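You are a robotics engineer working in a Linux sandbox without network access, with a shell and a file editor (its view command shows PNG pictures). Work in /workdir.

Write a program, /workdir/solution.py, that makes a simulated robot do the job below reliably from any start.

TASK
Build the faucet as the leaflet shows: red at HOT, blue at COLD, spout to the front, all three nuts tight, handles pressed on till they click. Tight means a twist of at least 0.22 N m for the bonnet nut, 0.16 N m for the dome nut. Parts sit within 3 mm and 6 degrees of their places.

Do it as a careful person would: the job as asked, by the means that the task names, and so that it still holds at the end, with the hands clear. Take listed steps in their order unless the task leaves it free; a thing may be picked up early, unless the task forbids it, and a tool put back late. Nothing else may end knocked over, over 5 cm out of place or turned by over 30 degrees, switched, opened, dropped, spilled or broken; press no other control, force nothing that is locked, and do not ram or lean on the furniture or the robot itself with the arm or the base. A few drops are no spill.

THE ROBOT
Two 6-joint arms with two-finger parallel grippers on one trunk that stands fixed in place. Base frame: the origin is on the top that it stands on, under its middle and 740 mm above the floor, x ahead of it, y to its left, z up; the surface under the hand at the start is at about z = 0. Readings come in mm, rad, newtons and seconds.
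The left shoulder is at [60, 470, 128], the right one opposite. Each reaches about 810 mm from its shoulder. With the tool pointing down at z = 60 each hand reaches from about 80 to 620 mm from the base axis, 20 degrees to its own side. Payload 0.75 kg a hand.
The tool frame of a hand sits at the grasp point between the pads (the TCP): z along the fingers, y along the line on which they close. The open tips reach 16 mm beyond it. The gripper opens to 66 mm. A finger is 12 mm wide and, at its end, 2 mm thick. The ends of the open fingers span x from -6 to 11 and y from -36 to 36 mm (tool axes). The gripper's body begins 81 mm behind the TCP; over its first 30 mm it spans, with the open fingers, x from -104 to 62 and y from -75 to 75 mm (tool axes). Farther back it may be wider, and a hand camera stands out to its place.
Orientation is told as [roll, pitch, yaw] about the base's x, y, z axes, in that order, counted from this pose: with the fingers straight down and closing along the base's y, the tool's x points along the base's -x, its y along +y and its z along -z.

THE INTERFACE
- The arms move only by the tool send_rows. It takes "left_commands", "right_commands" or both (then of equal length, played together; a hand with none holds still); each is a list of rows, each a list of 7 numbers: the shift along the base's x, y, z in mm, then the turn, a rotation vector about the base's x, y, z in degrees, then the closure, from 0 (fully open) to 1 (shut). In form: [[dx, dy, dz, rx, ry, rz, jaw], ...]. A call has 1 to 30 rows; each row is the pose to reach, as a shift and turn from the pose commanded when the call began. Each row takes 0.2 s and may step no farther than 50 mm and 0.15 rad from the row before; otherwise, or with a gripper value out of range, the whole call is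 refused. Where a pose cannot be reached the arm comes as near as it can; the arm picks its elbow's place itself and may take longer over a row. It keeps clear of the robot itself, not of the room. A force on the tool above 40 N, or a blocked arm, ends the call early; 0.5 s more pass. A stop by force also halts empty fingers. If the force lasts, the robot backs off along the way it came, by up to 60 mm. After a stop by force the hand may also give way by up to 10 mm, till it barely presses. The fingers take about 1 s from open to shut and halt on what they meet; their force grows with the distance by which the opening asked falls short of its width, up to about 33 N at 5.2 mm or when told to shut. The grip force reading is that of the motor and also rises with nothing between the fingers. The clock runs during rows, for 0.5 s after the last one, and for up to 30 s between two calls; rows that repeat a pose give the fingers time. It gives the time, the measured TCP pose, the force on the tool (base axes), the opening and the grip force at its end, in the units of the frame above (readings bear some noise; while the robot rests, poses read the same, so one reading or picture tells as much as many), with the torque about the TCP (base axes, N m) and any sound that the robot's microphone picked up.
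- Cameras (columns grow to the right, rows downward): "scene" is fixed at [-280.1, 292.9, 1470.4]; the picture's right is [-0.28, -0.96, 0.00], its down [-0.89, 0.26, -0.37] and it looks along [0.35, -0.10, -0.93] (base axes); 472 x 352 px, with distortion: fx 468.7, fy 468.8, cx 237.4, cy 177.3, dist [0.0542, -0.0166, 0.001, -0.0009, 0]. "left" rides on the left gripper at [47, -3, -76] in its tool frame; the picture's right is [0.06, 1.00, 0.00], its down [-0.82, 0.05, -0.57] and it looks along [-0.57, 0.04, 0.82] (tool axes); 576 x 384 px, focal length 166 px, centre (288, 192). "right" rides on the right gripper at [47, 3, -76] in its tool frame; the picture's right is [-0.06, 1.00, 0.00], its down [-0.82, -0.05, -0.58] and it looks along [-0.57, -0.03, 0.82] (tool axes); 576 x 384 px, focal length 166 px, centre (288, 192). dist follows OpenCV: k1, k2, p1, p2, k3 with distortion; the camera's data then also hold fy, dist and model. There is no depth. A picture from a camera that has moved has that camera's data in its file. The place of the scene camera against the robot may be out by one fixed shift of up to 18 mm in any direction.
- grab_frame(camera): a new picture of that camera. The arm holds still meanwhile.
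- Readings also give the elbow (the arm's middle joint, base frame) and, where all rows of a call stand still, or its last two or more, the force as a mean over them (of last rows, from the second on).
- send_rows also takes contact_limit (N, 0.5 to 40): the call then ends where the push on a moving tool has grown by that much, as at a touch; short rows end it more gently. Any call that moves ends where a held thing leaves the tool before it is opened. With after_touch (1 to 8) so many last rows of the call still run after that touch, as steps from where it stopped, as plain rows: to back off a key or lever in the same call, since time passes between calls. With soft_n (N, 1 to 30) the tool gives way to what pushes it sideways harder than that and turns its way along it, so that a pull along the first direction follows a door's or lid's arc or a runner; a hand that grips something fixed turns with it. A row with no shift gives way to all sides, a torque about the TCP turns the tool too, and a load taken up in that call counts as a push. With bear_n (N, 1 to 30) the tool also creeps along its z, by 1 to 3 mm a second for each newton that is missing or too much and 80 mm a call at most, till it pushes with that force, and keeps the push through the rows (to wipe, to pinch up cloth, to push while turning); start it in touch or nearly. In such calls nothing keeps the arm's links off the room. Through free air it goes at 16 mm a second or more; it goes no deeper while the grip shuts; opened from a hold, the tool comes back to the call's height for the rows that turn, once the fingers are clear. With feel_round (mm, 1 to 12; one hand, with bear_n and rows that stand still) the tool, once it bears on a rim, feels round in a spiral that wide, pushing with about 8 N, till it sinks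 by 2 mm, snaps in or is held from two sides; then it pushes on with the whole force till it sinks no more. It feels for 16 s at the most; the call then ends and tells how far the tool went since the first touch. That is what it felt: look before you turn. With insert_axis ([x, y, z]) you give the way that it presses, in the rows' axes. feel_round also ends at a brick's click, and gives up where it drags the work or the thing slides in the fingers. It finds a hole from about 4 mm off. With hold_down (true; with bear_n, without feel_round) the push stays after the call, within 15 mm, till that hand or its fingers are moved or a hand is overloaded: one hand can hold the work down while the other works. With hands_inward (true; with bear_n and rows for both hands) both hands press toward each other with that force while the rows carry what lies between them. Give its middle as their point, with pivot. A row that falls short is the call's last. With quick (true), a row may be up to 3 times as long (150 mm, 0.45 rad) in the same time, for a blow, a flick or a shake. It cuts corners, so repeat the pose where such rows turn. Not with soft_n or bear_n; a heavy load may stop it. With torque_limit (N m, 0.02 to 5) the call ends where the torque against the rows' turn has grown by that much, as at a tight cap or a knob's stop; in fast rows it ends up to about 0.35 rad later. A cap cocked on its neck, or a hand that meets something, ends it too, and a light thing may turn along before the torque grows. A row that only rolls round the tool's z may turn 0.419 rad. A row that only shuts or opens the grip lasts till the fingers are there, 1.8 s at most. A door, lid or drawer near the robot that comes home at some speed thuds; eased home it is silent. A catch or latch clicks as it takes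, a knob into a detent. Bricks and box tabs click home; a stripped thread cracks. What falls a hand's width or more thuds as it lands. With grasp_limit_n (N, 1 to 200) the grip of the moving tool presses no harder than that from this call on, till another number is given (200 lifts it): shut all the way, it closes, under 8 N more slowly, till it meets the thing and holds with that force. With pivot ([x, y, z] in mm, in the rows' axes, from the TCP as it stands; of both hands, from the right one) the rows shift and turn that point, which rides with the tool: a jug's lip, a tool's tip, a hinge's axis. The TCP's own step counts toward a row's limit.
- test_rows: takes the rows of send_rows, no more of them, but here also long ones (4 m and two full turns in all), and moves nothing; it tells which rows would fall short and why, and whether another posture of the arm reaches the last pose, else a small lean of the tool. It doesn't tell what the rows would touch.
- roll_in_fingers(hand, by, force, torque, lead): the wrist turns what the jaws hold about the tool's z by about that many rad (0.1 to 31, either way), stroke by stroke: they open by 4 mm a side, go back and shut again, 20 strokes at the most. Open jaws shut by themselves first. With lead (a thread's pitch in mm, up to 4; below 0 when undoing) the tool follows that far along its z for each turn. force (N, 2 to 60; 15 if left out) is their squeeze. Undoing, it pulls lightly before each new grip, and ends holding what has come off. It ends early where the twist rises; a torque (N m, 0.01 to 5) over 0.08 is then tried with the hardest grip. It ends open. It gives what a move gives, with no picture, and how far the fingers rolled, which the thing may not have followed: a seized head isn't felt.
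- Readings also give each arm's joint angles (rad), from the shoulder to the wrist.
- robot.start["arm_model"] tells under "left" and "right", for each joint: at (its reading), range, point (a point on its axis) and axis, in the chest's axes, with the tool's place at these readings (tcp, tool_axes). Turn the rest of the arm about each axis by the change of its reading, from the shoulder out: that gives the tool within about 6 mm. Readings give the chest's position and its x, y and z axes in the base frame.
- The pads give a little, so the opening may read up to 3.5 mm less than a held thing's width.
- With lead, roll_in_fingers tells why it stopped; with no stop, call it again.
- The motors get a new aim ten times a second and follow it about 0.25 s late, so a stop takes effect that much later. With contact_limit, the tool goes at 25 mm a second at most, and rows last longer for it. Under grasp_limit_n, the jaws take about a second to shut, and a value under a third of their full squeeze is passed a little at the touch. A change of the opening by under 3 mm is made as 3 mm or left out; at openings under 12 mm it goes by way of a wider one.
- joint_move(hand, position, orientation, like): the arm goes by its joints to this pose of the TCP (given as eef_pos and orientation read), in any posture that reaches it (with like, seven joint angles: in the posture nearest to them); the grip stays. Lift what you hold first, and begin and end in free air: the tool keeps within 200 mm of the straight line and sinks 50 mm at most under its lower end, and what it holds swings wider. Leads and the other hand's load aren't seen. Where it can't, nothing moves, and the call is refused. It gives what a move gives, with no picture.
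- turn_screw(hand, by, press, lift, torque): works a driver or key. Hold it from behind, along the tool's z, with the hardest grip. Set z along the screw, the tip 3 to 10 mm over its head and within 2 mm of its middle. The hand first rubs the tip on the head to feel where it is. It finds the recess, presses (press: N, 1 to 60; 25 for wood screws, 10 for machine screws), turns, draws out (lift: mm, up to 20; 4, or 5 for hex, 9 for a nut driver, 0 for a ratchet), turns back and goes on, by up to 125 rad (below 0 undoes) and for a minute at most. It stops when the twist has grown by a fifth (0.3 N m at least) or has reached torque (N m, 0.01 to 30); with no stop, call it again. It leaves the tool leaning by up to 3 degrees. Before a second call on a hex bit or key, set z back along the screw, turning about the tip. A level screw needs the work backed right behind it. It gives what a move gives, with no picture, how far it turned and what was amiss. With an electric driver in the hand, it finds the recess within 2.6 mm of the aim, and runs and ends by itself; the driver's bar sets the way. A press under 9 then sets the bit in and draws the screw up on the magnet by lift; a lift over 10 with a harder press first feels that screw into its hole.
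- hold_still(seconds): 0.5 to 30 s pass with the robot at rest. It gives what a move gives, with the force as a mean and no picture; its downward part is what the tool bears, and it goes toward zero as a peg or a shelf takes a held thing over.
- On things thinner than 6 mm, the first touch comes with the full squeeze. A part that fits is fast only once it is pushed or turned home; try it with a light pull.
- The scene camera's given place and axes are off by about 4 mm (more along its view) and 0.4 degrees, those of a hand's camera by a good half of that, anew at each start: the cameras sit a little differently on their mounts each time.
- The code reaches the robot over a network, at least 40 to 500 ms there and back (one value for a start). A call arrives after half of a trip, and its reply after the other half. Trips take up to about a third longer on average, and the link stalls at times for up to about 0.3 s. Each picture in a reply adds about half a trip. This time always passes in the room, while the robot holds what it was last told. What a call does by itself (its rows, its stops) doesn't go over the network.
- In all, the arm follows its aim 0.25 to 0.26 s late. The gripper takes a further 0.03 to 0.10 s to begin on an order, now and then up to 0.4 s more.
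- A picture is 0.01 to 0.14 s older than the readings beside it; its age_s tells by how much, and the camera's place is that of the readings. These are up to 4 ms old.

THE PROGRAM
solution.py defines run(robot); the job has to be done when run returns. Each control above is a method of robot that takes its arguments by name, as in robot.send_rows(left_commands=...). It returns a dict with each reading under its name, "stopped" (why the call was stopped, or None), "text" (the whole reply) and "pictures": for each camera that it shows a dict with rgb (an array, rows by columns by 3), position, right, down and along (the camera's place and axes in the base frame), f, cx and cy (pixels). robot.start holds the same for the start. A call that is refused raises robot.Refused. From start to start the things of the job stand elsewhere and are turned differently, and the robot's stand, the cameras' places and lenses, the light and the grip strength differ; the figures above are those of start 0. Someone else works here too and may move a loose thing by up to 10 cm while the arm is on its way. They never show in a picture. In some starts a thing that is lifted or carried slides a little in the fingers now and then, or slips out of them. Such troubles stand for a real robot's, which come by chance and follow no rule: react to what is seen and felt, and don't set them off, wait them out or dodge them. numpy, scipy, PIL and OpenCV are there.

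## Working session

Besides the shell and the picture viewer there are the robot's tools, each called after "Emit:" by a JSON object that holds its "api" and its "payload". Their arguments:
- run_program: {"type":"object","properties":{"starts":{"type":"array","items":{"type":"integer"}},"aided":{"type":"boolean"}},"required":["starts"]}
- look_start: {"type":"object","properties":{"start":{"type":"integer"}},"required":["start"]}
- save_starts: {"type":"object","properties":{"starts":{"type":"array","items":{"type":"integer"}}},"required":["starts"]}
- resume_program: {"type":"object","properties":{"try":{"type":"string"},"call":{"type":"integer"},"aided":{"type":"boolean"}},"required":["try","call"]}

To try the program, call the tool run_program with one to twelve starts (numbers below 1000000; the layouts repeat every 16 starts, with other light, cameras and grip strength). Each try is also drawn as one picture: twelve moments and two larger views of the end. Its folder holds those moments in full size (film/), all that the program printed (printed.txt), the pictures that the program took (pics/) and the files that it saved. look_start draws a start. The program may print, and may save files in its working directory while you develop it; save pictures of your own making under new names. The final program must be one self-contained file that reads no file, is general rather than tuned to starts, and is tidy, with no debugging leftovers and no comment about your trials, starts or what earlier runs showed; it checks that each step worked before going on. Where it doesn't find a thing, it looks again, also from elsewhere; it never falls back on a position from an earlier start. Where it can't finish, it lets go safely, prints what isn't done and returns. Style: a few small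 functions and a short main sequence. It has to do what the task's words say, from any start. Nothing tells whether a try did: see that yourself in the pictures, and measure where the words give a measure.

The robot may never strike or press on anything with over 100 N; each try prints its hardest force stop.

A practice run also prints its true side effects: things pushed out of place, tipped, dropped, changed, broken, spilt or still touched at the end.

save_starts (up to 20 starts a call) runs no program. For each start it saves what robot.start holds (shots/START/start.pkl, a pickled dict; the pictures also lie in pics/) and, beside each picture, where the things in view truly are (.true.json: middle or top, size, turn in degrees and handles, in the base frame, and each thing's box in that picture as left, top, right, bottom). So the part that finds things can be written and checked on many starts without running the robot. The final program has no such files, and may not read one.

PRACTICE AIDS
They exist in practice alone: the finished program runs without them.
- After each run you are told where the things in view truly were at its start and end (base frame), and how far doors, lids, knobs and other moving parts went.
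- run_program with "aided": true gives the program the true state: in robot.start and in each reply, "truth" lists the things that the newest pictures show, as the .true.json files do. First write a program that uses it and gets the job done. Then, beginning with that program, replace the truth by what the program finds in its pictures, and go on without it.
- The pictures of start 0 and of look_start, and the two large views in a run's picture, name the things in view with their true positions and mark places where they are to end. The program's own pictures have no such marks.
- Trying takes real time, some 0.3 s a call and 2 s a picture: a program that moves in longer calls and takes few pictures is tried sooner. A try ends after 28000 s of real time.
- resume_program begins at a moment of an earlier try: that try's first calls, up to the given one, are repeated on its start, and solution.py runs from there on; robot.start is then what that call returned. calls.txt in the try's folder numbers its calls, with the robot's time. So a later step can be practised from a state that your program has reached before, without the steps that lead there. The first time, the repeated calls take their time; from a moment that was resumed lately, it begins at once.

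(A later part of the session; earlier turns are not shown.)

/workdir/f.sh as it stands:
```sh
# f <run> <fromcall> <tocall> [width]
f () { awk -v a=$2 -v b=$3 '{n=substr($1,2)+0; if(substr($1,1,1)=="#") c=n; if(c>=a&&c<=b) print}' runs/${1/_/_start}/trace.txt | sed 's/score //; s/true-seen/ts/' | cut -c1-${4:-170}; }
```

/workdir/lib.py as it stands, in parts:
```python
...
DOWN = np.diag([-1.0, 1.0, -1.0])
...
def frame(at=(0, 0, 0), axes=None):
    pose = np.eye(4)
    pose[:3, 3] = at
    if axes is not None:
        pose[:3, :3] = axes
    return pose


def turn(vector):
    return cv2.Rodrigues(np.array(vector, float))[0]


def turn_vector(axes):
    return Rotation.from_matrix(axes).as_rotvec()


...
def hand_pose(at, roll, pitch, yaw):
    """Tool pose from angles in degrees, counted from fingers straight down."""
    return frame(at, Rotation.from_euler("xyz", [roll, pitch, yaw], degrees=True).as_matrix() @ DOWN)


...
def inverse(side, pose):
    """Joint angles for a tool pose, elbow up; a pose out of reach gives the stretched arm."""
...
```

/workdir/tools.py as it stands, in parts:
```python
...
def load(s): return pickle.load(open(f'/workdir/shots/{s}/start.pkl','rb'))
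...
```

```bash
cd /workdir && . ./f.sh; f 021_53 360 400 190; echo ------; f 021_54 805 850 190; echo -----; f 021_56 295 360 190
```

```text
#360 lower: [353.3  51.3  87.8] miss [ 0.9 -0.3  1.9] F [ 1.1 -0.5  1.7] Tz -0.03 q6 -2.79 gap 42.5
#361 base: base [352.5 154.3   1.5] tilt 0 yaw -90.1 0.62/0.84 ts [ -0.5  -1.3 -21. ] foot 0 tilt 0 yaw -90
#361 held: bell cover [352.9  52.8  63.1] tilt 0 yaw -75.2 0.78/0.92 hand [-1.8  0.1 24.8] ts [-0.8 -1.8 -0.1] foot 62 tilt 1 yaw 5
#361 offset: [0.7 0.1 1.7]
#366 base: base [352.6 153.9   1.4] tilt 0 yaw -90.1 0.71/0.84 ts [ -0.6  -0.9 -20.9] foot 0 tilt 0 yaw -90
#366 inspect: bell cover [352.1  52.7  61.2] tilt 1 yaw 179.9 0.66/0.90 ts [-1.1 -0.8 -1.2] foot 60 tilt 0 yaw 5

#366 move: bearing ring left cost 4.5 at [260.8 406.1  34.1] to [352.6 153.9  67.4] tilts 0 0 cpu 72
#368 loose: bearing ring [261.  405.8  20.7] tilt 0 yaw 0.0 0.89/0.98 ts [-0.  -0.8 -0.7] foot 20 tilt 0 yaw -80
#370 loose: bearing ring [261.1 405.5  20.9] tilt 0 yaw 0.0 0.89/0.97 ts [-0.1 -0.5 -0.9] foot 20 tilt 0 yaw -80
#373 shut: [260.5 405.1  35. ] miss [-0.7 -0.4  0.1] F [-0.5  0.9  3.5] Tz 0.01 q6 -2.16 gap 37.4
#375 held: bearing ring [258.9 407.2  70.8] tilt 0 yaw -0.2 0.78/0.86 hand [-1.   0.  14.6] ts [-0.8 -1.2 -0.8] foot 70 tilt 0 yaw -84
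#377  !! stopped in row 12 (left hand): the held thing left the tool; the commanded pose is now the measured one
#379  !! heard: thud, thud
#380 mishap: bearing ring stopped in row 12 (left hand): the held thing left the tool; the commanded pose is now the measured one
#382 base: base [353.4 153.6   2. ] tilt 0 yaw -90.2 0.74/0.76 ts [ -1.4  -0.6 -21.5] foot 0 tilt 0 yaw -90
#382 inspect: bearing ring [353.4 153.7  67.2] tilt 0 yaw 179.8 0.51/0.80 ts [-1295.4   456.2  -807.2] foot -740 tilt 0 yaw -110
#384 base: base [353.3 154.8   0.5] tilt 0 yaw -90.1 0.68/0.91 ts [ -1.3  -1.8 -20. ] foot 0 tilt 0 yaw -90
#384 inspect: bearing ring [353.3 154.9  66.2] tilt 0 yaw 179.9 0.56/0.59 ts [-1295.3   455.1  -806.2] foot -740 tilt 0 yaw -110

#384 move: spout left cost 4.0 at [364.6 500.6  45.9] to [353.3 154.8  70.5] tilts 0 0 cpu 76
#386 loose: spout [436.2 512.6  11.5] tilt 0 yaw -170.9 0.74/0.99 ts [-0.5 -3.2  1.4] foot 12 tilt 0 yaw -80
#388 loose: spout [436.3 512.3  11.3] tilt 0 yaw -170.9 0.73/0.99 ts [-0.6 -2.9  1.5] foot 12 tilt 0 yaw -80
#391 shut: [365.1 500.8  44.9] miss [-0.1 -0.1 -0.4] F [-1.7 -0.1  4.2] Tz -0.01 q6 -0.06 gap 14.0
#393 held: spout [436.  514.4  62.7] tilt 1 yaw -169.6 0.75/1.00 hand [-73.1   0.6  33. ] ts [-1.4 -3.   1.3] foot 62 tilt 0 yaw -80
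#395 base: base [353.2 153.8   1.5] tilt 0 yaw -90.2 0.63/0.62 ts [ -1.2  -0.8 -21. ] foot 0 tilt 0 yaw -90
#395 held: spout [351.6 153.4 140. ] tilt 2 yaw 179.3 0.72/1.00 hand [-73.3   0.6  33.5] ts [-3.3 -2.3 -0.1] foot 138 tilt 2 yaw -91
#395 offset: [-1.5 -0.4 68.5]
------
#807 press: [350.   88.1 143.3] miss [-0.4  0.2  0.2] F [ 0.5 -0.7  3.2] Tz -0.02 q6 1.44 gap 4.8
#808 press: [350.4  87.1 141.4] miss [ 0.1 -0.8  1.3] F [-0.3 -0.3  2.5] Tz -0.02 q6 1.44 gap 4.8
#809 press: [350.   87.5 138.5] miss [-0.3 -0.4  1.5] F [ 0.6 -0.5  2.4] Tz 0.01 q6 1.44 gap 4.8
#810 press: [350.7  86.8 136.4] miss [ 0.4 -1.2  2.3] F [-2.6  4.8  4.9] Tz -0.04 q6 1.44 gap 5.1
#811 press: [350.7  86.7 136.4] miss [ 0.4 -1.3  5.3] F [-1.1  0.3  9.7] Tz -0.04 q6 1.44 gap 5.1
#812 press: [350.8  86.6 136.2] miss [ 0.5 -1.4  8.1] F [ 0.   0.6 15.9] Tz -0.04 q6 1.43 gap 5.1
#813 press: [351.   86.4 136.1] miss [ 0.7 -1.5 11.1] F [ 1.1 -0.5 16.7] Tz -0.02 q6 1.43 gap 5.7
#814 press: [351.1  86.4 136.1] miss [ 0.8 -1.5 14.1] F [-0.2  0.3 20.3] Tz 0.00 q6 1.43 gap 5.9
#815 press: [351.   86.3 136. ] miss [ 0.7 -1.6 17. ] F [-0.8  2.3 23.1] Tz 0.02 q6 1.43 gap 5.9
#816  !! heard: snap
#816 press: [351.   86.5 135. ] miss [ 0.7 -1.4 19. ] F [-1.2  2.9 26.1] Tz -0.04 q6 1.43 gap 6.4

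#817 move: cold handle left cost 8.2 at [311.3 -87.3  22.8] to [395.6 288.2  94.2] tilts 15 15 cpu 165
#819 loose: cold handle [311.6 -89.2   0.5] tilt 0 yaw 85.4 0.81/0.93 ts [-0.6 -4.8 -0.5] foot 0 tilt 0 yaw 176
#821 loose: cold handle [310.9 -89.    1.1] tilt 0 yaw 85.9 0.84/0.93 ts [ 0.1 -5.  -1.1] foot 0 tilt 0 yaw 176
#824 shut: [308.5 -86.8  26.4] miss [-0.4 -0.1  2.6] F [-5.6 11.9  0.4] Tz 0.02 q6 2.79 gap 26.2
#826 held: cold handle [309.7 -88.   38.8] tilt 1 yaw 85.3 0.85/0.86 hand [-4.1 -0.  27.4] ts [ 0.2 -5.8  0.2] foot 39 tilt 0 yaw 176
#827  !! stopped in row 5 (left hand): the held thing left the tool; the commanded pose is now the measured one
#830 mishap: cold handle stopped in row 5 (left hand): the held thing left the tool; the commanded pose is now the measured one
#836 mishap: cold handle no hand can bring it to its place
#840 mishap: cold handle no hand can bring it to its place
#844 mishap: cold handle no hand can bring it to its place
#848 mishap: cold handle no hand can bring it to its place
-----
#297 base: base [369.5 169.9   0.6] tilt 0 yaw -90.5 0.77/0.74 ts [ -1.5   0.1 -20.1] foot 0 tilt 0 yaw -91
#297 inspect: bell cover [370.3 272.   60.3] tilt 1 yaw 179.5 0.79/0.65 ts [-0.3  0.7 -0.3] foot 60 tilt 0 yaw -166

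#297 move: bell cover right cost 10.0 at [ 632.9 -154.3   23.5] to [368.6  68.3  60.6] tilts 30 30 cpu 73
#301 loose: bell cover [ 637.9 -152.9    0.2] tilt 0 yaw 0.0 0.70/0.99 ts [-2.9  0.9 -0.2] foot 0 tilt 0 yaw -39
#303 loose: bell cover [ 637.1 -153.     0.6] tilt 0 yaw 0.0 0.72/1.00 ts [-2.1  1.  -0.6] foot 0 tilt 0 yaw -39
#311 shut: [ 615.4 -157.5   23.4] miss [-15.9  -3.   -0.6] F [-7.8 -3.6  1.3] Tz 0.03 q6 -2.77 gap 39.3
#313 held: bell cover [ 632.7 -152.6   61.4] tilt 1 yaw 1.4 0.83/1.00 hand [ 7.7 -0.  29.9] ts [-1.5  1.6 -1.4] foot 60 tilt 1 yaw -39
#317 base: base [370.3 168.4   1. ] tilt 0 yaw -90.5 0.72/0.59 ts [ -2.3   1.6 -20.5] foot 0 tilt 0 yaw -91
#317 held: bell cover [353.  120.1 139.5] tilt 4 yaw 65.9 0.63/1.00 hand [ 8.  -0.1 30.8] ts [-1.5  2.8 -0.5] foot 136 tilt 4 yaw 22
#317 offset: [-16.5  53.2  78.5]
#321  !! stopped in row 8 (right hand): the held thing left the tool; the commanded pose is now the measured one
#324 mishap: bell cover stopped in row 8 (right hand): the held thing left the tool; the commanded pose is now the measured one
#327 base: base [374.4 169.3   1. ] tilt 0 yaw -90.5 0.34/0.35 ts [ 19.6  -1.3 -20.5] foot 0 tilt 0 yaw -80
#327 mishap: bell cover the base is no longer where it was
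#336 base: base [395.6 168.7   0.6] tilt 0 yaw -79.9 0.79/0.79 ts [ -1.6  -0.7 -20.1] foot 0 tilt 0 yaw -80
#336 inspect: bell cover [413.3  68.6  59.9] tilt 0 yaw -169.9 0.53/0.06 ts [ 67.7  71.4 -59.9] foot 0 tilt 180 yaw -49
#338 base: base [394.9 168.9  -0.2] tilt 0 yaw -80.0 0.83/0.78 ts [ -0.9  -0.9 -19.3] foot 0 tilt 0 yaw -80
#338 inspect: bell cover [412.6  69.   65.7] tilt 0 yaw -170.0 0.54/0.03 ts [ 68.5  70.9 -65.7] foot 0 tilt 180 yaw -49
#340 base: base [395.3 168.6   0.4] tilt 0 yaw -79.9 0.78/0.79 ts [ -1.3  -0.6 -19.9] foot 0 tilt 0 yaw -80
#340 inspect: bell cover [413.1  68.5  59.5] tilt 0 yaw -169.9 0.51/0.20 ts [ 67.8  71.5 -59.5] foot 0 tilt 180 yaw -49
#340 mishap: bell cover it is not on its place
peak MB 328 cpu 94
```

```bash
cd /workdir && cat > /tmp/l.py <<'E'
import pickle,sys,numpy as np
np.set_printoptions(precision=1,suppress=True,linewidth=220)
run=sys.argv[1].replace('_','_start'); a,b=int(sys.argv[2]),int(sys.argv[3])
D=pickle.load(open(f'/workdir/runs/{run}/log.pkl','rb'))
for i,(n,kw,r) in enumerate(D['log'],1):
    if a<=i<=b and n=='send_rows':
        side='left' if 'left_commands' in kw else 'right'
        rows=np.array(kw[side+'_commands'])
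        print(i,side,len(rows),'last',rows[-1],'t %.1f'%r['t'],'pos',np.array(r[side+'_eef_pos']),'ori',np.degrees(r[side+'_orientation']),'F',np.array(r[side+'_contact_force']),'gap',r[side+'_finger_gap'],'q',np.round(r[side+'_joint angles'],2).tolist(),r['stopped'] or '',[k for k in r if not k.startswith(('left','right','chest')) and k not in('t','stopped','text','pictures','truth')])
E
./py /tmp/l.py 021_56 297 324; grep -n "^3[01][0-9]\b" runs/021_start56/calls.txt | cut -c1-200 | head -30
```

```text
298 left 20 last [-55.6 120.7 115.2  -1.8   0.4 105.3   0. ] t 650.3 pos [330.1 441.4 269.3] ori [ 0.8  0.3 -0.7] F [-0.5  0.1 -2.8] gap 65.9 q [0.12, -0.28, 0.0, 1.73, -0.01, 1.7, 0.1]  ['stops so far']
299 right 29 last [ 243.1  213.  -156.2  -35.3  -18.4  160.8    0. ] t 656.8 pos [ 519.3 -188.2  109.5] ori [ -6.8  24.8 174.5] F [-6.8 -4.1  0.4] gap 65.9 q [0.62, 0.41, 0.0, 1.47, -0.24, 0.87, -2.33]  ['stops so far']
300 right 7 last [ 16.5  50.4 -38.8 -10.3  -7.6  26.3   0. ] t 658.9 pos [ 537.2 -138.    71.6] ori [   5.3   30.2 -153. ] F [-5.1 -5.3  1. ] gap 65.9 q [0.67, 0.55, 0.0, 1.4, -0.3, 0.72, -2.74]  ['stops so far']
302 right 4 last [ 14.4   1.  -23.3   0.5   0.1  -0.8   0. ] t 660.7 pos [ 550.1 -134.8   47.7] ori [   5.3   30.1 -153.4] F [-6.2 -4.1  1.7] gap 65.9 q [0.66, 0.62, 0.0, 1.36, -0.3, 0.69, -2.73]  ['stops so far']
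304 right 3 last [  5.6   1.  -12.9  -0.3   0.3  -0.    0. ] t 662.4 pos [ 555.5 -134.6   34. ] ori [   5.3   30.  -153.4] F [-6.2 -4.1  0.9] gap 65.9 q [0.66, 0.65, 0.0, 1.34, -0.31, 0.67, -2.73]  ['stops so far']
305 right 2 last [ 25.6 -15.6  -7.2   3.1   1.8  -4.2   0. ] t 663.5 pos [ 583.1 -151.7   28.1] ori [   1.1   29.7 -159.9] F [-7.5 -5.1  0. ] gap 65.9 q [0.59, 0.7, 0.0, 1.26, -0.22, 0.68, -2.76]  ['stops so far']
306 right 2 last [13.7 -6.7  0.2  1.8  0.8 -2.7  0. ] t 664.6 pos [ 595.9 -157.6   27.7] ori [  -0.9   29.6 -163.5] F [-7.8 -5.9 -0.2] gap 65.9 q [0.57, 0.73, 0.0, 1.21, -0.19, 0.7, -2.75]  ['stops so far']
307 right 2 last [ 8.6 -3.9  0.2  1.1  0.6 -1.6  0. ] t 665.7 pos [ 604.4 -159.8   27.9] ori [  -2.5   29.  -165.8] F [-9.  -5.3 -0.1] gap 65.9 q [0.55, 0.76, 0.0, 1.16, -0.16, 0.73, -2.76]  ['stops so far']
308 right 4 last [ 2.3  0.7 -6.4  0.  -0.   0.   0. ] t 667.2 pos [ 605.2 -159.3   21.2] ori [  -2.4   28.6 -165.7] F [-7.7 -5.1  1. ] gap 65.9 q [0.55, 0.77, 0.0, 1.15, -0.16, 0.73, -2.76]  ['stops so far']
309 right 2 last [ 6.7 -3.3  0.3  0.5  0.1 -1.2  0. ] t 668.3 pos [ 613.2 -163.2   21.3] ori [  -3.1   29.2 -167.5] F [-9.  -4.1  1. ] gap 65.9 q [0.54, 0.79, 0.0, 1.13, -0.15, 0.72, -2.75]  ['stops so far']
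310 right 2 last [ 3.3 -0.7  0.3  0.3  0.3 -0.6  0. ] t 669.4 pos [ 616.1 -162.6   22.4] ori [  -3.4   29.  -168. ] F [-4.  -2.   2.2] gap 65.9 q [0.54, 0.8, 0.0, 1.11, -0.15, 0.74, -2.74]  ['stops so far']
311 right 2 last [0. 0. 0. 0. 0. 0. 1.] t 671.4 pos [ 616.2 -162.8   22.2] ori [  -3.7   28.9 -168.3] F [-7.8 -3.6  1.3] gap 39.3 q [0.53, 0.8, 0.0, 1.1, -0.14, 0.74, -2.75]  ['stops so far']
312 right 8 last [-4.7  1.4 82.2  1.  -2.4  2.   1. ] t 673.7 pos [ 611.5 -163.3   81.8] ori [  -3.5   29.6 -166.4] F [ 1.2  0.5 -5. ] gap 39.3 q [0.53, 0.7, 0.0, 1.08, -0.12, 0.85, -2.81]  ['stops so far']
314 right 30 last [-127.4  130.9  113.9   60.8   48.7 -113.6    1. ] t 681.2 pos [489.  -30.4 216.8] ori [ -4.  -29.5  63.5] F [0.2 0.1 0.1] gap 39.3 q [0.76, 0.61, 0.0, 0.78, 0.11, 1.24, -0.34]  ['stops so far']
315 right 27 last [-139.7  111.6   10.9   34.2   85.5 -131.6    1. ] t 687.4 pos [350.7  83.8 211.4] ori [  2.8  34.9 -93.2] F [ 2.6  4.6 -1.8] gap 38.8 q [1.01, 0.61, 0.0, 0.84, 0.26, 1.13, 2.61]  ['stops so far']
316 right 7 last [  2.9  13.1 -69.2  -1.    5.5  -5.1   1. ] t 689.4 pos [350.5  94.5 162.9] ori [  -2.8   34.6 -101.4] F [-0.8  0.2  1.4] gap 38.8 q [1.02, 0.66, 0.0, 0.92, 0.29, 1.02, 2.69]  ['stops so far']
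318 right 2 last [ 7.8 -6.9 19.1  1.8 -1.4 -1.3  1. ] t 691.4 pos [360.1  88.7 160.2] ori [  -2.6   35.  -102.8] F [ 8.7 12.1  1.2] gap 38.8 q [1.0, 0.64, 0.0, 0.96, 0.29, 0.99, 2.69]  ['stops so far']
319 right 2 last [  3.1 -15.4  -7.6  -1.6   1.5  -2.9   1. ] t 692.5 pos [363.9  73.7 154.4] ori [  -3.5   33.3 -106.1] F [ 5.9 11.9  0.5] gap 38.8 q [0.99, 0.61, 0.0, 1.02, 0.27, 0.98, 2.74]  ['stops so far']
320 right 2 last [  1.  -10.4  -5.5  -1.    0.9  -1.7   1. ] t 693.6 pos [363.4  63.4 149.1] ori [  -4.3   32.2 -108.3] F [ 7.3 10.  -1.4] gap 38.8 q [0.98, 0.58, 0.0, 1.08, 0.26, 0.96, 2.76]  ['stops so far']
321 right 8 last [  2.5   4.5 -65.   -1.4   1.9  -0.1   1. ] t 695.8 pos [371.2  63.6 106.5] ori [  -4.8   32.5 -109.4] F [0.7 1.1 2.3] gap 12.3 q [0.97, 0.62, 0.0, 1.16, 0.3, 0.85, 2.72] stopped in row 8 (right hand): the held thing left the tool; the commanded pose is now the measured one ['stops so far', 'stopped in row 8 (right hand)']
322 right 3 last [67.6 -6.4  8.6  2.7  8.3 -8.8  1. ] t 697.1 pos [417.7  67.3 110.8] ori [ -14.1   30.4 -120.2] F [-13.5 -12.3  -5.8] gap 5.1 q [0.88, 0.78, 0.0, 0.86, 0.38, 1.04, 2.8]  ['stops so far']
323 right 2 last [0. 0. 0. 0. 0. 0. 0.] t 699.0 pos [438.7  56.5 114.8] ori [ -14.9   31.2 -123.5] F [-6.5 -6.9 -2. ] gap 65.9 q [0.85, 0.78, 0.0, 0.85, 0.39, 1.03, 2.81]  ['stops so far']
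324 right 6 last [ -7.8 -28.6  54.2   0.   -0.7   0.3   0. ] t 700.9 pos [432.   31.9 158.5] ori [ -14.7   31.  -123.4] F [8.3 9.7 1.1] gap 65.9 q [0.83, 0.66, 0.0, 0.93, 0.38, 1.09, 2.81]  ['stops so far']
300:300 658.9 s send_rows
301:301 659.1 s grab_frame
302:302 660.7 s send_rows
303:303 660.9 s grab_frame
304:304 662.4 s send_rows
305:305 663.5 s send_rows
306:306 664.6 s send_rows
307:307 665.7 s send_rows
308:308 667.2 s send_rows
309:309 668.3 s send_rows
310:310 669.4 s send_rows
311:311 671.4 s send_rows
312:312 673.7 s send_rows
313:313 673.9 s grab_frame
314:314 681.2 s send_rows
315:315 687.4 s send_rows
316:316 689.4 s send_rows
317:317 689.6 s grab_frame
318:318 691.4 s send_rows
319:319 692.5 s send_rows
```

```bash
cd /workdir && cat > /tmp/sync.py <<'E'
from lib import *
import pickle,sys
np.set_printoptions(precision=1,suppress=True,linewidth=220)
run=sys.argv[1].replace('_','_start'); side=sys.argv[2]
D=pickle.load(open(f'/workdir/runs/{run}/log.pkl','rb'))
P=frame(D['start'][side+'_eef_pos'],DOWN)
for i,(n,kw,r) in enumerate(D['log'],1):
    if n=='send_rows':
        M=hand_pose(r[side+'_eef_pos'],*np.degrees(r[side+'_orientation']))
        if side+'_commands' in kw:
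            row=np.array(kw[side+'_commands'])[-1]
            P=frame(P[:3,3]+row[:3],turn(np.radians(row[3:6]))@P[:3,:3])
            if i<int(sys.argv[3]): print(i,P[:3,3],(M-P)[:3,3],np.degrees(turn_vector(M[:3,:3]@P[:3,:3].T)),np.round(inverse(side,P),2).tolist(),r['stopped'] or '')
        elif r['stopped']: print(i,'other',r['stopped'])
        if r['stopped'] and side+'_commands' in kw: P=M
E
./py /tmp/sync.py 021_56 right 325
```

```text
1 [ 350.  -430.7  273. ] [-40.8 411.7 -31.8] [-0.7  1.7 -0.1] [0.13, -0.23, 1.67, -0.0, 1.68, 0.13] 
14 other stopped in row 19 (right hand): the arm was blocked (hand on the other arm); the commanded pose is now the measured one
23 [ 580.7 -604.1  269. ] [-110.6  441.2  -33.8] [-4.2  3.7 14. ] [-0.3, 0.5, 0.74, 0.12, 1.61, -0.36] 
25 [ 490.8 -469.2  271.1] [-111.6  437.8  -26.2] [-3.6 -2.1 13.9] [-0.18, 0.21, 1.2, 0.39, 1.68, -1.03] 
27 [ 329.3 -443.5  266.5] [-112.7  440.1  -24. ] [-2.6  4.1 14.6] [0.19, -0.4, 1.86, -0.13, 1.51, 0.02] 
29 [ 229.4 -541.3  248.8] [-111.3  441.8  -26.3] [-3.   2.6 14.3] [-0.44, -0.59, 2.03, 0.04, 1.68, -1.23] 
31 [ 231.6 -583.3  257.3] [-112.1  441.4  -25. ] [-3.  -1.8 14.5] [-0.6, -0.49, 1.94, 0.02, 1.71, 2.71] 
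33 [ 372.5 -540.9  256.5] [-112.5  438.2  -22.8] [-1.5  1.4 14.8] [-0.13, -0.06, 1.55, -0.15, 1.76, -2.59] 
35 [ 521.1 -563.4  265.1] [-110.7  442.2  -33.4] [-7.4  0.6 13.7] [-0.32, 0.24, 1.16, 0.28, 1.52, -1.67] 
37 [ 419.7 -602.7  251.3] [-109.8  441.9  -28. ] [-0.1  1.  14.7] [-0.44, 0.14, 1.33, 0.16, 1.76, -0.67] 
39 [ 389.7 -843.2  296.2] [-110.1  441.3  -20.4] [ 1.   3.1 14.6] [-0.85, 0.73, 0.2, 0.02, 2.18, -0.84] 
40 [ 393.3 -837.1  293. ] [-113.8  439.3  -19.4] [ 1.1  2.2 14.9] [-0.85, 0.74, 0.2, 0.05, 2.22, -0.78] 
177 other stopped in row 10 (left hand): the torque grew by the amount asked; the commanded pose is now the measured one
259 other stopped in row 12 (left hand): the torque grew by the amount asked; the commanded pose is now the measured one
299 [ 636.3 -624.1  136.8] [-117.   435.9  -27.3] [-8.3 -2.1 11.6] [-0.35, 0.63, 1.0, 0.29, 1.16, 3.03] 
300 [ 652.8 -573.7   98.1] [-115.6  435.7  -26.5] [-7.9 -3.6 11.5] [-0.27, 0.63, 1.15, 0.36, 0.95, 2.52] 
302 [ 667.2 -572.7   74.8] [-117.1  437.9  -27.1] [-8.4 -3.6 12. ] [-0.26, 0.71, 1.1, 0.36, 0.93, 2.54] 
304 [ 672.9 -571.7   61.9] [-117.4  437.1  -27.9] [-8.2 -3.8 12. ] [-0.25, 0.74, 1.07, 0.35, 0.92, 2.54] 
305 [ 698.4 -587.3   54.7] [-115.3  435.6  -26.6] [-8.  -3.9 11.9] [-0.27, 0.9, 0.79, 0.34, 1.06, 2.66] 
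306 [ 712.2 -593.9   54.9] [-116.3  436.3  -27.2] [-8.2 -4.1 12. ] [-0.28, 1.02, 0.57, 0.33, 1.17, 2.75] 
307 [ 720.7 -597.8   55.2] [-116.3  438.   -27.3] [-8.1 -3.7 12.1] [-0.28, 1.16, 0.28, 0.32, 1.32, 2.83] 
308 [ 723.  -597.1   48.8] [-117.8  437.8  -27.6] [-8.2 -3.3 12.1] [-0.28, 1.22, 0.2, 0.32, 1.34, 2.84] 
309 [ 729.7 -600.4   49.1] [-116.5  437.2  -27.8] [-8.2 -3.8 11.8] [-0.28, 1.22, 0.2, 0.32, 1.34, 2.86] 
310 [ 733.  -601.1   49.3] [-116.9  438.5  -26.9] [-8.2 -3.8 12.1] [-0.28, 1.22, 0.2, 0.32, 1.34, 2.88] 
311 [ 733.  -601.1   49.3] [-116.8  438.3  -27.1] [-8.  -3.7 12. ] [-0.28, 1.22, 0.2, 0.32, 1.34, 2.88] 
312 [ 728.2 -599.7  131.5] [-116.7  436.4  -49.7] [-9.2 -2.4 11.5] [-0.29, 1.09, 0.2, 0.36, 1.44, 2.87] 
314 [ 600.8 -468.8  245.4] [-111.8  438.4  -28.6] [-7.  -3.3 13.3] [-0.18, 0.45, 0.98, 0.52, 1.44, -1.01] 
315 [ 461.1 -357.2  256.3] [-110.4  441.   -44.9] [-1.6 -8.7 11.1] [-0.01, 0.09, 1.48, 0.62, 1.5, 1.86] 
316 [ 464.  -344.   187.1] [-113.5  438.5  -24.2] [-0.  -9.5 11.3] [0.04, 0.15, 1.63, 0.61, 1.34, 1.9] 
318 [ 471.8 -351.   206.2] [-111.7  439.7  -46. ] [-1.9 -8.5 10.9] [0.01, 0.14, 1.59, 0.63, 1.36, 1.91] 
319 [ 474.9 -366.3  198.6] [-111.   440.   -44.2] [-1.9 -8.5 11.3] [-0.02, 0.15, 1.59, 0.6, 1.36, 1.94] 
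320 [ 475.8 -376.8  193.1] [-112.4  440.2  -44. ] [-1.9 -8.2 11.3] [-0.04, 0.15, 1.6, 0.59, 1.36, 1.95] 
321 [ 478.4 -372.2  128. ] [-107.2  435.8  -21.5] [ 0.1 -9.6 10.8] [-0.01, 0.23, 1.7, 0.59, 1.21, 1.89] stopped in row 8 (right hand): the held thing left the tool; the commanded pose is now the measured one
322 [438.8  57.2 115.1] [-21.1  10.1  -4.3] [-1.1 -0.3  2.9] [0.85, 0.79, 0.84, 0.39, 1.04, 2.81] 
323 [438.8  57.2 115.1] [-0.1 -0.7 -0.3] [-0.  -0.1  0. ] [0.85, 0.79, 0.84, 0.39, 1.04, 2.81] 
324 [431.   28.6 169.3] [  1.    3.3 -10.8] [-0.4  0.6 -0.3] [0.82, 0.64, 0.93, 0.38, 1.1, 2.81] 
```

```bash
cd /workdir && ./py /tmp/l.py 021_56 1 42 | cut -c1-330; ./py - <<'E'
import pickle
D=pickle.load(open('/workdir/runs/021_start56/log.pkl','rb'))
print({k:v for k,v in D['start'].items() if k.startswith(('right','left'))})
E
head -20 runs/021_start56/trace.txt | cut -c1-250
```

```text
1 right 17 last [  61.  -429.7   43.1    0.2   -1.3    0.     0. ] t 0.9 pos [309.2 -19.  241.2] ori [-0.6  0.4 -0.1] F [3.7 6.7 1.9] gap 65.9 q [1.06, 0.77, 0.0, 0.32, 0.0, 2.07, 1.07]  []
2 left 7 last [ 38.  116.3 -77.4  -0.1  11.9  -0.    0. ] t 3.0 pos [331.1 490.8 249.3] ori [-0.2 12.   0.2] F [ 0.6 -0.7  3.2] gap 65.9 q [-0.07, -0.15, 0.0, 1.68, -0.01, 1.82, -0.07]  []
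4 left 7 last [150.9 -32.4  -4.6   0.8 -12.9  10.1   0. ] t 5.4 pos [480.3 459.  238.1] ori [ 0.1  0.  10. ] F [-6.4  0.4 -3. ] gap 65.9 q [0.03, 0.22, 0.0, 1.26, -0.0, 1.67, 0.2]  []
6 left 8 last [-43.9 -59.7   4.  -10.  -12.1 -26.3   0. ] t 7.9 pos [441.3 400.1 239.4] ori [ -9.8 -11.9 -15. ] F [ 7.5 -0.7  2.7] gap 65.9 q [0.08, -0.02, 0.0, 1.59, 0.21, 1.41, -0.22]  []
8 left 18 last [ -6.5 -70.4   4.8  24.8 -15.3 -90.7   0. ] t 12.6 pos [431.4 329.4 247.3] ori [  11.5    0.2 -110.1] F [-5.2  2.5 -2.8] gap 65.9 q [0.36, -0.0, 0.0, 1.53, -0.01, 1.42, -1.56]  []
10 left 23 last [  47.5 -129.6    4.5  -14.4   -3.6  119.4    0. ] t 18.3 pos [480.8 199.8 251.2] ori [  8.  -10.    9.8] F [-9.   8.3 -6.6] gap 65.9 q [0.66, 0.57, 0.0, 0.67, -0.23, 1.88, 0.77]  []
12 left 11 last [-112.6 -128.8   -2.8  -22.8   -0.5   42.6    0. ] t 21.5 pos [370.1  68.  239.5] ori [-10.    0.1  54.7] F [  8.7 -10.7   5. ] gap 65.9 q [0.93, 0.44, 0.0, 0.93, -0.05, 1.61, 1.88]  []
14 left 28 last [-159.    62.1  -14.    26.3  -19.6 -160.4    0. ] t 26.2 pos [314.5 121.6 248.9] ori [  0.8 -11.4 -28.1] F [-3.4  5.1 -3.7] gap 65.9 q [0.99, 0.13, 0.0, 1.35, -0.11, 1.49, 0.5] stopped in row 19 (right hand): the arm was blocked (hand on the other arm); the commanded pose is now the measured one ['stops so far',
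16 left 8 last [-115.6  140.2  -19.8    3.    16.7   28.     0. ] t 28.8 pos [201.2 257.2 232.4] ori [-0.5  4.5  0.2] F [ 2.7 -4.5  2.4] gap 65.9 q [0.93, -0.32, 0.0, 1.89, 0.07, 1.61, 0.94]  ['stops so far']
18 left 7 last [154.2 -12.3 -11.3 -12.4  -2.9 -24.7   0. ] t 31.1 pos [350.6 248.5 219.7] ori [-11.9   0.2 -24.5] F [-4.7  2.5 -1.6] gap 65.9 q [0.54, 0.0, 0.0, 1.61, 0.21, 1.51, 0.1]  ['stops so far']
20 left 18 last [-23.6 203.   31.4   3.2   1.9  95.2   0. ] t 35.7 pos [332.  448.8 252.4] ori [-8.3 -0.3 70.2] F [ 5.1 -1.5  2.9] gap 65.9 q [0.05, -0.38, 0.0, 1.87, 0.04, 1.5, 1.27]  ['stops so far']
22 left 13 last [  3.4 -11.8  17.3   7.8   5.7 -70.4   0. ] t 39.3 pos [332.4 438.1 269.2] ori [-0.1  0.6  0.3] F [-4.8  0.6 -4. ] gap 65.9 q [0.12, -0.26, 0.0, 1.72, 0.0, 1.7, 0.12]  ['stops so far']
23 right 11 last [ 230.7 -173.4   -4.     0.8  -16.7    4.9    0. ] t 42.2 pos [ 470.1 -162.9  235.2] ori [ -3.2 -13.4  19.9] F [4.8 3.4 0.2] gap 65.9 q [0.69, 0.42, 0.0, 0.98, -0.13, 1.54, 0.34]  ['stops so far']
25 right 11 last [-89.8 134.9   2.    9.1   1.7  48.2   0. ] t 45.4 pos [379.2 -31.4 244.9] ori [  5.4 -18.6  65.4] F [-6.  -8.6 -3.8] gap 65.9 q [0.88, 0.48, 0.0, 0.86, 0.18, 1.51, -0.26]  ['stops so far']
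27 right 11 last [-161.6   25.7   -4.5  -19.5    1.   -44.1    0. ] t 48.6 pos [216.6  -3.4 242.5] ori [-8.4 -5.4 24.8] F [ -2.6 -10.9  -5.7] gap 65.9 q [1.31, 0.6, 0.0, 0.65, -0.18, 1.95, 0.83]  ['stops so far']
29 right 9 last [-99.8 -97.8 -17.7   2.9  10.4  36.1   0. ] t 51.4 pos [118.1 -99.5 222.5] ori [ 0.4  1.6 59.7] F [0.9 7.4 2.8] gap 65.9 q [1.41, 0.07, 0.0, 1.51, 0.02, 1.59, 0.36]  ['stops so far']
31 right 23 last [  2.1 -42.    8.5  -1.4  -2.7 124.7   0. ] t 57.0 pos [ 119.5 -141.9  232.3] ori [   1.3    1.4 -175.3] F [0.9 6.  2.5] gap 65.9 q [1.41, -0.08, 0.0, 1.64, -0.03, 1.59, -1.82]  ['stops so far']
33 right 8 last [140.9  42.4  -0.8 -10.8   5.6 -30.2   0. ] t 59.5 pos [ 260.  -102.7  233.7] ori [ 12.4  -1.4 154.4] F [-3.2 -7.7 -3.8] gap 65.9 q [1.07, 0.37, 0.0, 1.06, 0.01, 1.93, -1.63]  ['stops so far']
35 right 14 last [148.6 -22.5   8.6  21.6 -19.2 -61.4   0. ] t 63.3 pos [ 410.4 -121.2  231.7] ori [-13.7  -6.8  94. ] F [7.4 8.6 3.6] gap 65.9 q [0.81, 0.3, 0.0, 1.18, -0.08, 1.41, -0.81]  ['stops so far']
37 right 14 last [-101.3  -39.3  -13.7    7.7   26.9  -61.     0. ] t 67.1 pos [ 309.9 -160.8  223.3] ori [10.3 -1.2 29.4] F [4.4 4.9 2.2] gap 65.9 q [0.81, 0.08, 0.0, 1.51, 0.17, 1.49, 0.28]  ['stops so far']
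39 right 9 last [ -30.  -240.5   44.8  -10.6   -1.1  -14.8    0. ] t 69.8 pos [ 279.6 -401.9  275.8] ori [ 0.8  1.  14.7] F [4.7 1.  2.5] gap 65.9 q [0.29, -0.4, 0.0, 1.81, 0.02, 1.75, 0.03]  ['stops so far']
40 right 3 last [ 3.5  6.1 -3.1  3.   1.2 -2.5  0. ] t 101.1 pos [ 279.5 -397.8  273.6] ori [ 3.6  1.4 12.4] F [-1.3 -0.8  0.7] gap 65.9 q [0.26, -0.4, 0.0, 1.82, 0.06, 1.74, 0.06]  ['stops so far']
41 left 28 last [ 147.2 -295.9 -145.     1.8   -0.7 -163.6    0.4] t 107.5 pos [478.3 144.7 120.4] ori [  -0.6   -0.1 -163.5] F [-7.8  6.1 -1.2] gap 40.1 q [0.66, 0.66, 0.0, 0.93, -0.0, 1.56, -2.19]  ['stops so far']
42 left 5 last [ -5.7 -36.7 -28.3   0.3  -0.2 -17.5   0.4] t 109.2 pos [471.5 107.8  91.9] ori [ -0.8  -0.3 179.1] F [-8.   8.3 -1.2] gap 40.1 q [0.72, 0.77, 0.0, 0.84, -0.01, 1.54, -2.43]  ['stops so far']
{'left_eef_pos': [294.6, 374.5, 324.1], 'left_orientation': [0.003, 0.01, 0.0], 'left_contact_force': [0.0, -0.2, -0.1], 'left_ft_torque': [0.0, 0.01, 0.01], 'left_finger_gap': 65.9, 'left_gripper_force': 0.0, 'left_joint angles': [0.386, -0.293, 0.0, 1.555, 0.0, 1.892, 0.386], 'left_elbow': [31.8, 481.0, 431.9], 'right_eef_pos': [289.0, -1.0, 229.9], 'right_orientation': [-0.016, 0.009, 0.005], 'right_contact_force': [0.5, -0.6, -0.1], 'right_ft_torque': [0.04, -0.01, 0.03], 'right_finger_gap': 65.9, 'right_gripper_force': 0.0, 'right_joint angles': [1.115, 0.827, 0.0, 0.248, 0.002, 2.084, 1.112], 'right_elbow': [175.0, -235.0, 287.2]}
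#1  !! right hand out of reach, approached as far as the arm can: row 1 (row 1: joint 5 at its end (1 is at the shoulder); short by 11.0 mm and 0.0 rad)
#14  !! stopped in row 19 (right hand): the arm was blocked (hand on the other arm); the commanded pose is now the measured one
#39 base score: (np.float64(0.7640917306457546), np.float64(0.759858323509178)) (np.float64(0.8529899225554648), np.float64(0.8965766134910792))
#39 survey: base [374.5 168.8   0. ] [('spout', 0.42), ('hot handle', 0.64), ('cold handle', 0.77), ('hot cartridge', 0.4), ('cold cartridge', 0.28), ('bonnet nut', 0.72), ('bonnet nut', 0.55), ('bell cover', 0.65), ('bell cover', 0.59), ('dome nut',

#39 move: hot cartridge left cost 3.9 at [473.9 110.1  39. ] to [375.9 270.4  60. ] tilts 0 0 cpu 47
#43 loose: hot cartridge [473.8 110.4   0.1] tilt 0 yaw 0.0 score 0.71/0.65 true-seen [-1.7 -0.4 -0.6] foot 0 tilt 0 yaw -71
#45 loose: hot cartridge [473.6 110.5   0.3] tilt 0 yaw 0.0 score 0.82/0.67 true-seen [-1.6 -0.5 -0.8] foot 0 tilt 0 yaw -71
#50 shut: [474.3 110.9  39.9] miss [0.7 0.4 0.6] F [ 1.  -0.9  0.2] Tz 0.01 q6 2.42 gap 14.2
#52 held: hot cartridge [473.6 111.1  47.6] tilt 0 yaw -0.4 score 0.86/0.66 hand [-1.1  0.2 39.1] true-seen [-1.7  0.  -1.1] foot 47 tilt 0 yaw -72
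#54 base: base [374.3 169.9   1.1] tilt 0 yaw -90.6 score 0.78/0.81 true-seen [ -1.3  -0.9 -20.6] foot 0 tilt 0 yaw -91
#54 held: hot cartridge [374.2 270.6  88.9] tilt 0 yaw 74.3 score 0.86/0.67 hand [-1.2  0.2 39.3] true-seen [-1.3 -0.7 -0.4] foot 88 tilt 1 yaw 2
#54 offset: [-1.2 -0.9 27.9]
#58 base: base [374.4 169.9   0.9] tilt 0 yaw -90.6 score 0.76/0.82 true-seen [ -1.4  -0.9 -20.4] foot 0 tilt 0 yaw -91
#58 held: hot cartridge [375.9 271.4  79.1] tilt 0 yaw 74.1 score 0.84/0.62 hand [-1.2  0.2 39.2] true-seen [-0.9 -0.4 -0.6] foot 79 tilt 0 yaw 2
#58 offset: [ 0.4 -0.1 18.2]
#59 lower: [375.  273.  114.3] miss [-0.8  0.3 -0.9] F [ 0.6 -0.8  1.4] Tz 0.00 q6 1.28 gap 14.2
#60 lower: [374.9 272.8 114. ] miss [-0.9  0.1  1.8] F [ 4.7 -2.9  4.9] Tz -0.01 q6 1.28 gap 14.2
#61 lower: [375.3 273.  110.7] miss [-0.5  0.3  1.5] F [ 1.3 -1.2  1.8] Tz -0.02 q6 1.29 gap 14.2
#62 lower: [375.5 273.  107.8] miss [-0.3  0.3  1.6] F [ 1.2 -0.9  2.3] Tz 0.01 q6 1.29 gap 14.2
```

```bash
cd /workdir && grep -h "!!" runs/021*/trace.txt | sed 's/#[0-9]* *//; s/row [0-9]*/row N/' | sort | uniq -c | sort -rn | cut -c1-220; cat > /tmp/st.py <<'E'
import pickle,glob,numpy as np
for p in sorted(glob.glob('/workdir/runs/0[12][0-9]_start*/log.pkl'))[-30:]:
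    try: D=pickle.load(open(p,'rb'))
    except Exception as e: continue
    s=D['start']; r=D['log'][0][2]
    print(p.split('/')[3], s['left_eef_pos'], s['left_orientation'], s['right_eef_pos'], s['right_orientation'], '->', r.get('right_eef_pos'))
E
./py /tmp/st.py
```

```text
     34 !! stopped in row N (left hand): the torque grew by the amount asked; the commanded pose is now the measured one
     19 !! heard: snap
      3 !! stopped in row N (left hand): the held thing left the tool; the commanded pose is now the measured one
      1 !! stopped in row N (right hand): the torque grew by the amount asked; the commanded pose is now the measured one
      1 !! stopped in row N (right hand): the held thing left the tool; the commanded pose is now the measured one
      1 !! stopped in row N (right hand): the arm was blocked (hand on the other arm); the commanded pose is now the measured one
      1 !! right hand out of reach, approached as far as the arm can: row N (row 1: joint 5 at its end (1 is at the shoulder); short by 11.0 mm and 0.0 rad)
      1 !! heard: thud, thud
012_start5 [331.1, 401.9, 324.8] [0.002, 0.01, 0.0] [395.1, -469.8, 203.4] [0.0, 0.014, 0.004] -> [395.2, -469.8, 203.4]
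013_start5 [331.1, 401.9, 324.8] [0.002, 0.01, 0.0] [395.1, -469.8, 203.4] [0.0, 0.014, 0.004] -> [395.2, -469.8, 203.4]
014_start5 [331.1, 401.9, 324.8] [0.002, 0.01, 0.0] [395.1, -469.8, 203.4] [0.0, 0.014, 0.004] -> [352.5, -430.5, 271.7]
015_start5 [331.1, 401.9, 324.8] [0.002, 0.01, 0.0] [395.1, -469.8, 203.4] [0.0, 0.014, 0.004] -> [352.9, -430.0, 271.6]
016_start5 [331.1, 401.9, 324.8] [0.002, 0.01, 0.0] [395.1, -469.8, 203.4] [0.0, 0.014, 0.004] -> [352.9, -430.0, 271.6]
017_start5 [331.1, 401.9, 324.8] [0.002, 0.01, 0.0] [395.1, -469.8, 203.4] [0.0, 0.014, 0.004] -> [352.9, -430.0, 271.6]
019_start32 [253.8, 333.0, 349.9] [0.005, 0.009, 0.002] [395.7, -469.7, 203.4] [-0.002, 0.014, 0.0] -> [350.9, -430.2, 272.9]
019_start33 [277.3, 313.7, 312.3] [0.009, 0.011, 0.0] [395.3, -469.6, 203.1] [-0.002, 0.014, 0.004] -> [351.0, -430.1, 272.2]
019_start34 [348.7, 410.5, 267.5] [0.003, 0.014, 0.0] [395.7, -470.4, 203.8] [-0.002, 0.012, -0.004] -> [351.6, -429.7, 273.2]
019_start36 [287.2, 398.8, 349.8] [0.003, 0.01, 0.0] [395.3, -469.6, 203.0] [-0.002, 0.014, 0.0] -> [350.3, -428.2, 271.4]
019_start38 [320.9, 480.0, 261.3] [0.002, 0.014, 0.0] [395.5, -471.0, 203.5] [-0.003, 0.014, 0.002] -> [349.9, -429.2, 272.2]
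019_start39 [350.4, 424.7, 324.7] [-0.002, 0.01, 0.0] [395.4, -470.6, 203.6] [-0.002, 0.014, 0.004] -> [350.4, -430.1, 275.0]
019_start40 [270.9, 398.3, 344.6] [0.005, 0.01, -0.002] [395.3, -469.1, 203.7] [0.002, 0.014, -0.002] -> [351.3, -430.1, 274.4]
019_start41 [382.8, 428.5, 273.2] [0.003, 0.012, 0.0] [395.4, -469.7, 203.5] [0.0, 0.014, -0.002] -> [351.2, -429.6, 272.3]
019_start42 [275.1, 349.7, 288.1] [0.007, 0.008, -0.002] [395.6, -469.2, 203.3] [0.0, 0.014, -0.002] -> [350.1, -429.1, 272.0]
019_start44 [278.3, 386.7, 301.4] [0.007, 0.01, 0.0] [395.3, -470.1, 203.5] [-0.002, 0.014, 0.001] -> [349.6, -429.0, 272.6]
019_start46 [350.6, 485.7, 297.2] [-0.001, 0.012, 0.0] [395.5, -469.7, 203.6] [-0.002, 0.014, 0.005] -> [350.7, -430.8, 273.8]
019_start47 [297.6, 354.3, 290.7] [0.007, 0.01, -0.003] [395.3, -470.8, 203.4] [-0.004, 0.014, 0.002] -> [351.8, -429.4, 273.2]
021_start48 [272.7, 375.2, 282.3] [0.005, 0.008, -0.003] [395.6, -469.9, 203.4] [-0.002, 0.014, 0.0] -> [352.0, -429.5, 270.3]
021_start51 [347.1, 423.5, 280.5] [0.002, 0.014, -0.002] [395.4, -469.3, 203.4] [0.0, 0.014, 0.0] -> [353.5, -428.4, 271.7]
021_start53 [273.7, 316.5, 348.0] [0.007, 0.01, 0.0] [395.2, -469.5, 203.3] [0.0, 0.014, 0.003] -> [351.7, -431.7, 271.2]
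021_start54 [317.3, 424.9, 293.0] [0.004, 0.013, 0.0] [395.4, -470.6, 203.3] [-0.004, 0.014, 0.002] -> [351.8, -429.7, 270.3]
021_start55 [281.8, 360.0, 356.0] [0.002, 0.011, -0.002] [395.2, -470.6, 203.7] [-0.002, 0.014, 0.003] -> [353.9, -428.5, 271.1]
021_start56 [294.6, 374.5, 324.1] [0.003, 0.01, 0.0] [289.0, -1.0, 229.9] [-0.016, 0.009, 0.005] -> [309.2, -19.0, 241.2]
021_start57 [274.9, 368.4, 356.0] [0.005, 0.009, 0.0] [395.5, -469.4, 203.4] [0.0, 0.014, -0.002] -> [352.9, -430.6, 270.8]
021_start58 [351.2, 466.5, 316.8] [0.003, 0.012, 0.0] [395.4, -469.2, 203.3] [0.002, 0.014, 0.0] -> [352.3, -431.9, 272.4]
021_start59 [281.0, 343.8, 347.8] [0.007, 0.009, 0.0] [395.6, -470.4, 203.5] [-0.002, 0.014, -0.002] -> [352.5, -430.3, 271.8]
021_start61 [286.8, 304.8, 315.6] [0.009, 0.009, -0.002] [395.7, -469.4, 203.7] [-0.002, 0.012, 0.0] -> [352.6, -429.6, 270.8]
021_start62 [297.9, 384.9, 259.8] [0.002, 0.012, -0.002] [395.5, -470.0, 203.5] [-0.002, 0.014, 0.005] -> [354.5, -429.7, 273.1]
021_start63 [312.4, 461.7, 287.5] [0.002, 0.014, -0.002] [395.3, -470.6, 203.6] [-0.003, 0.014, 0.002] -> [352.6, -429.4, 271.8]
```

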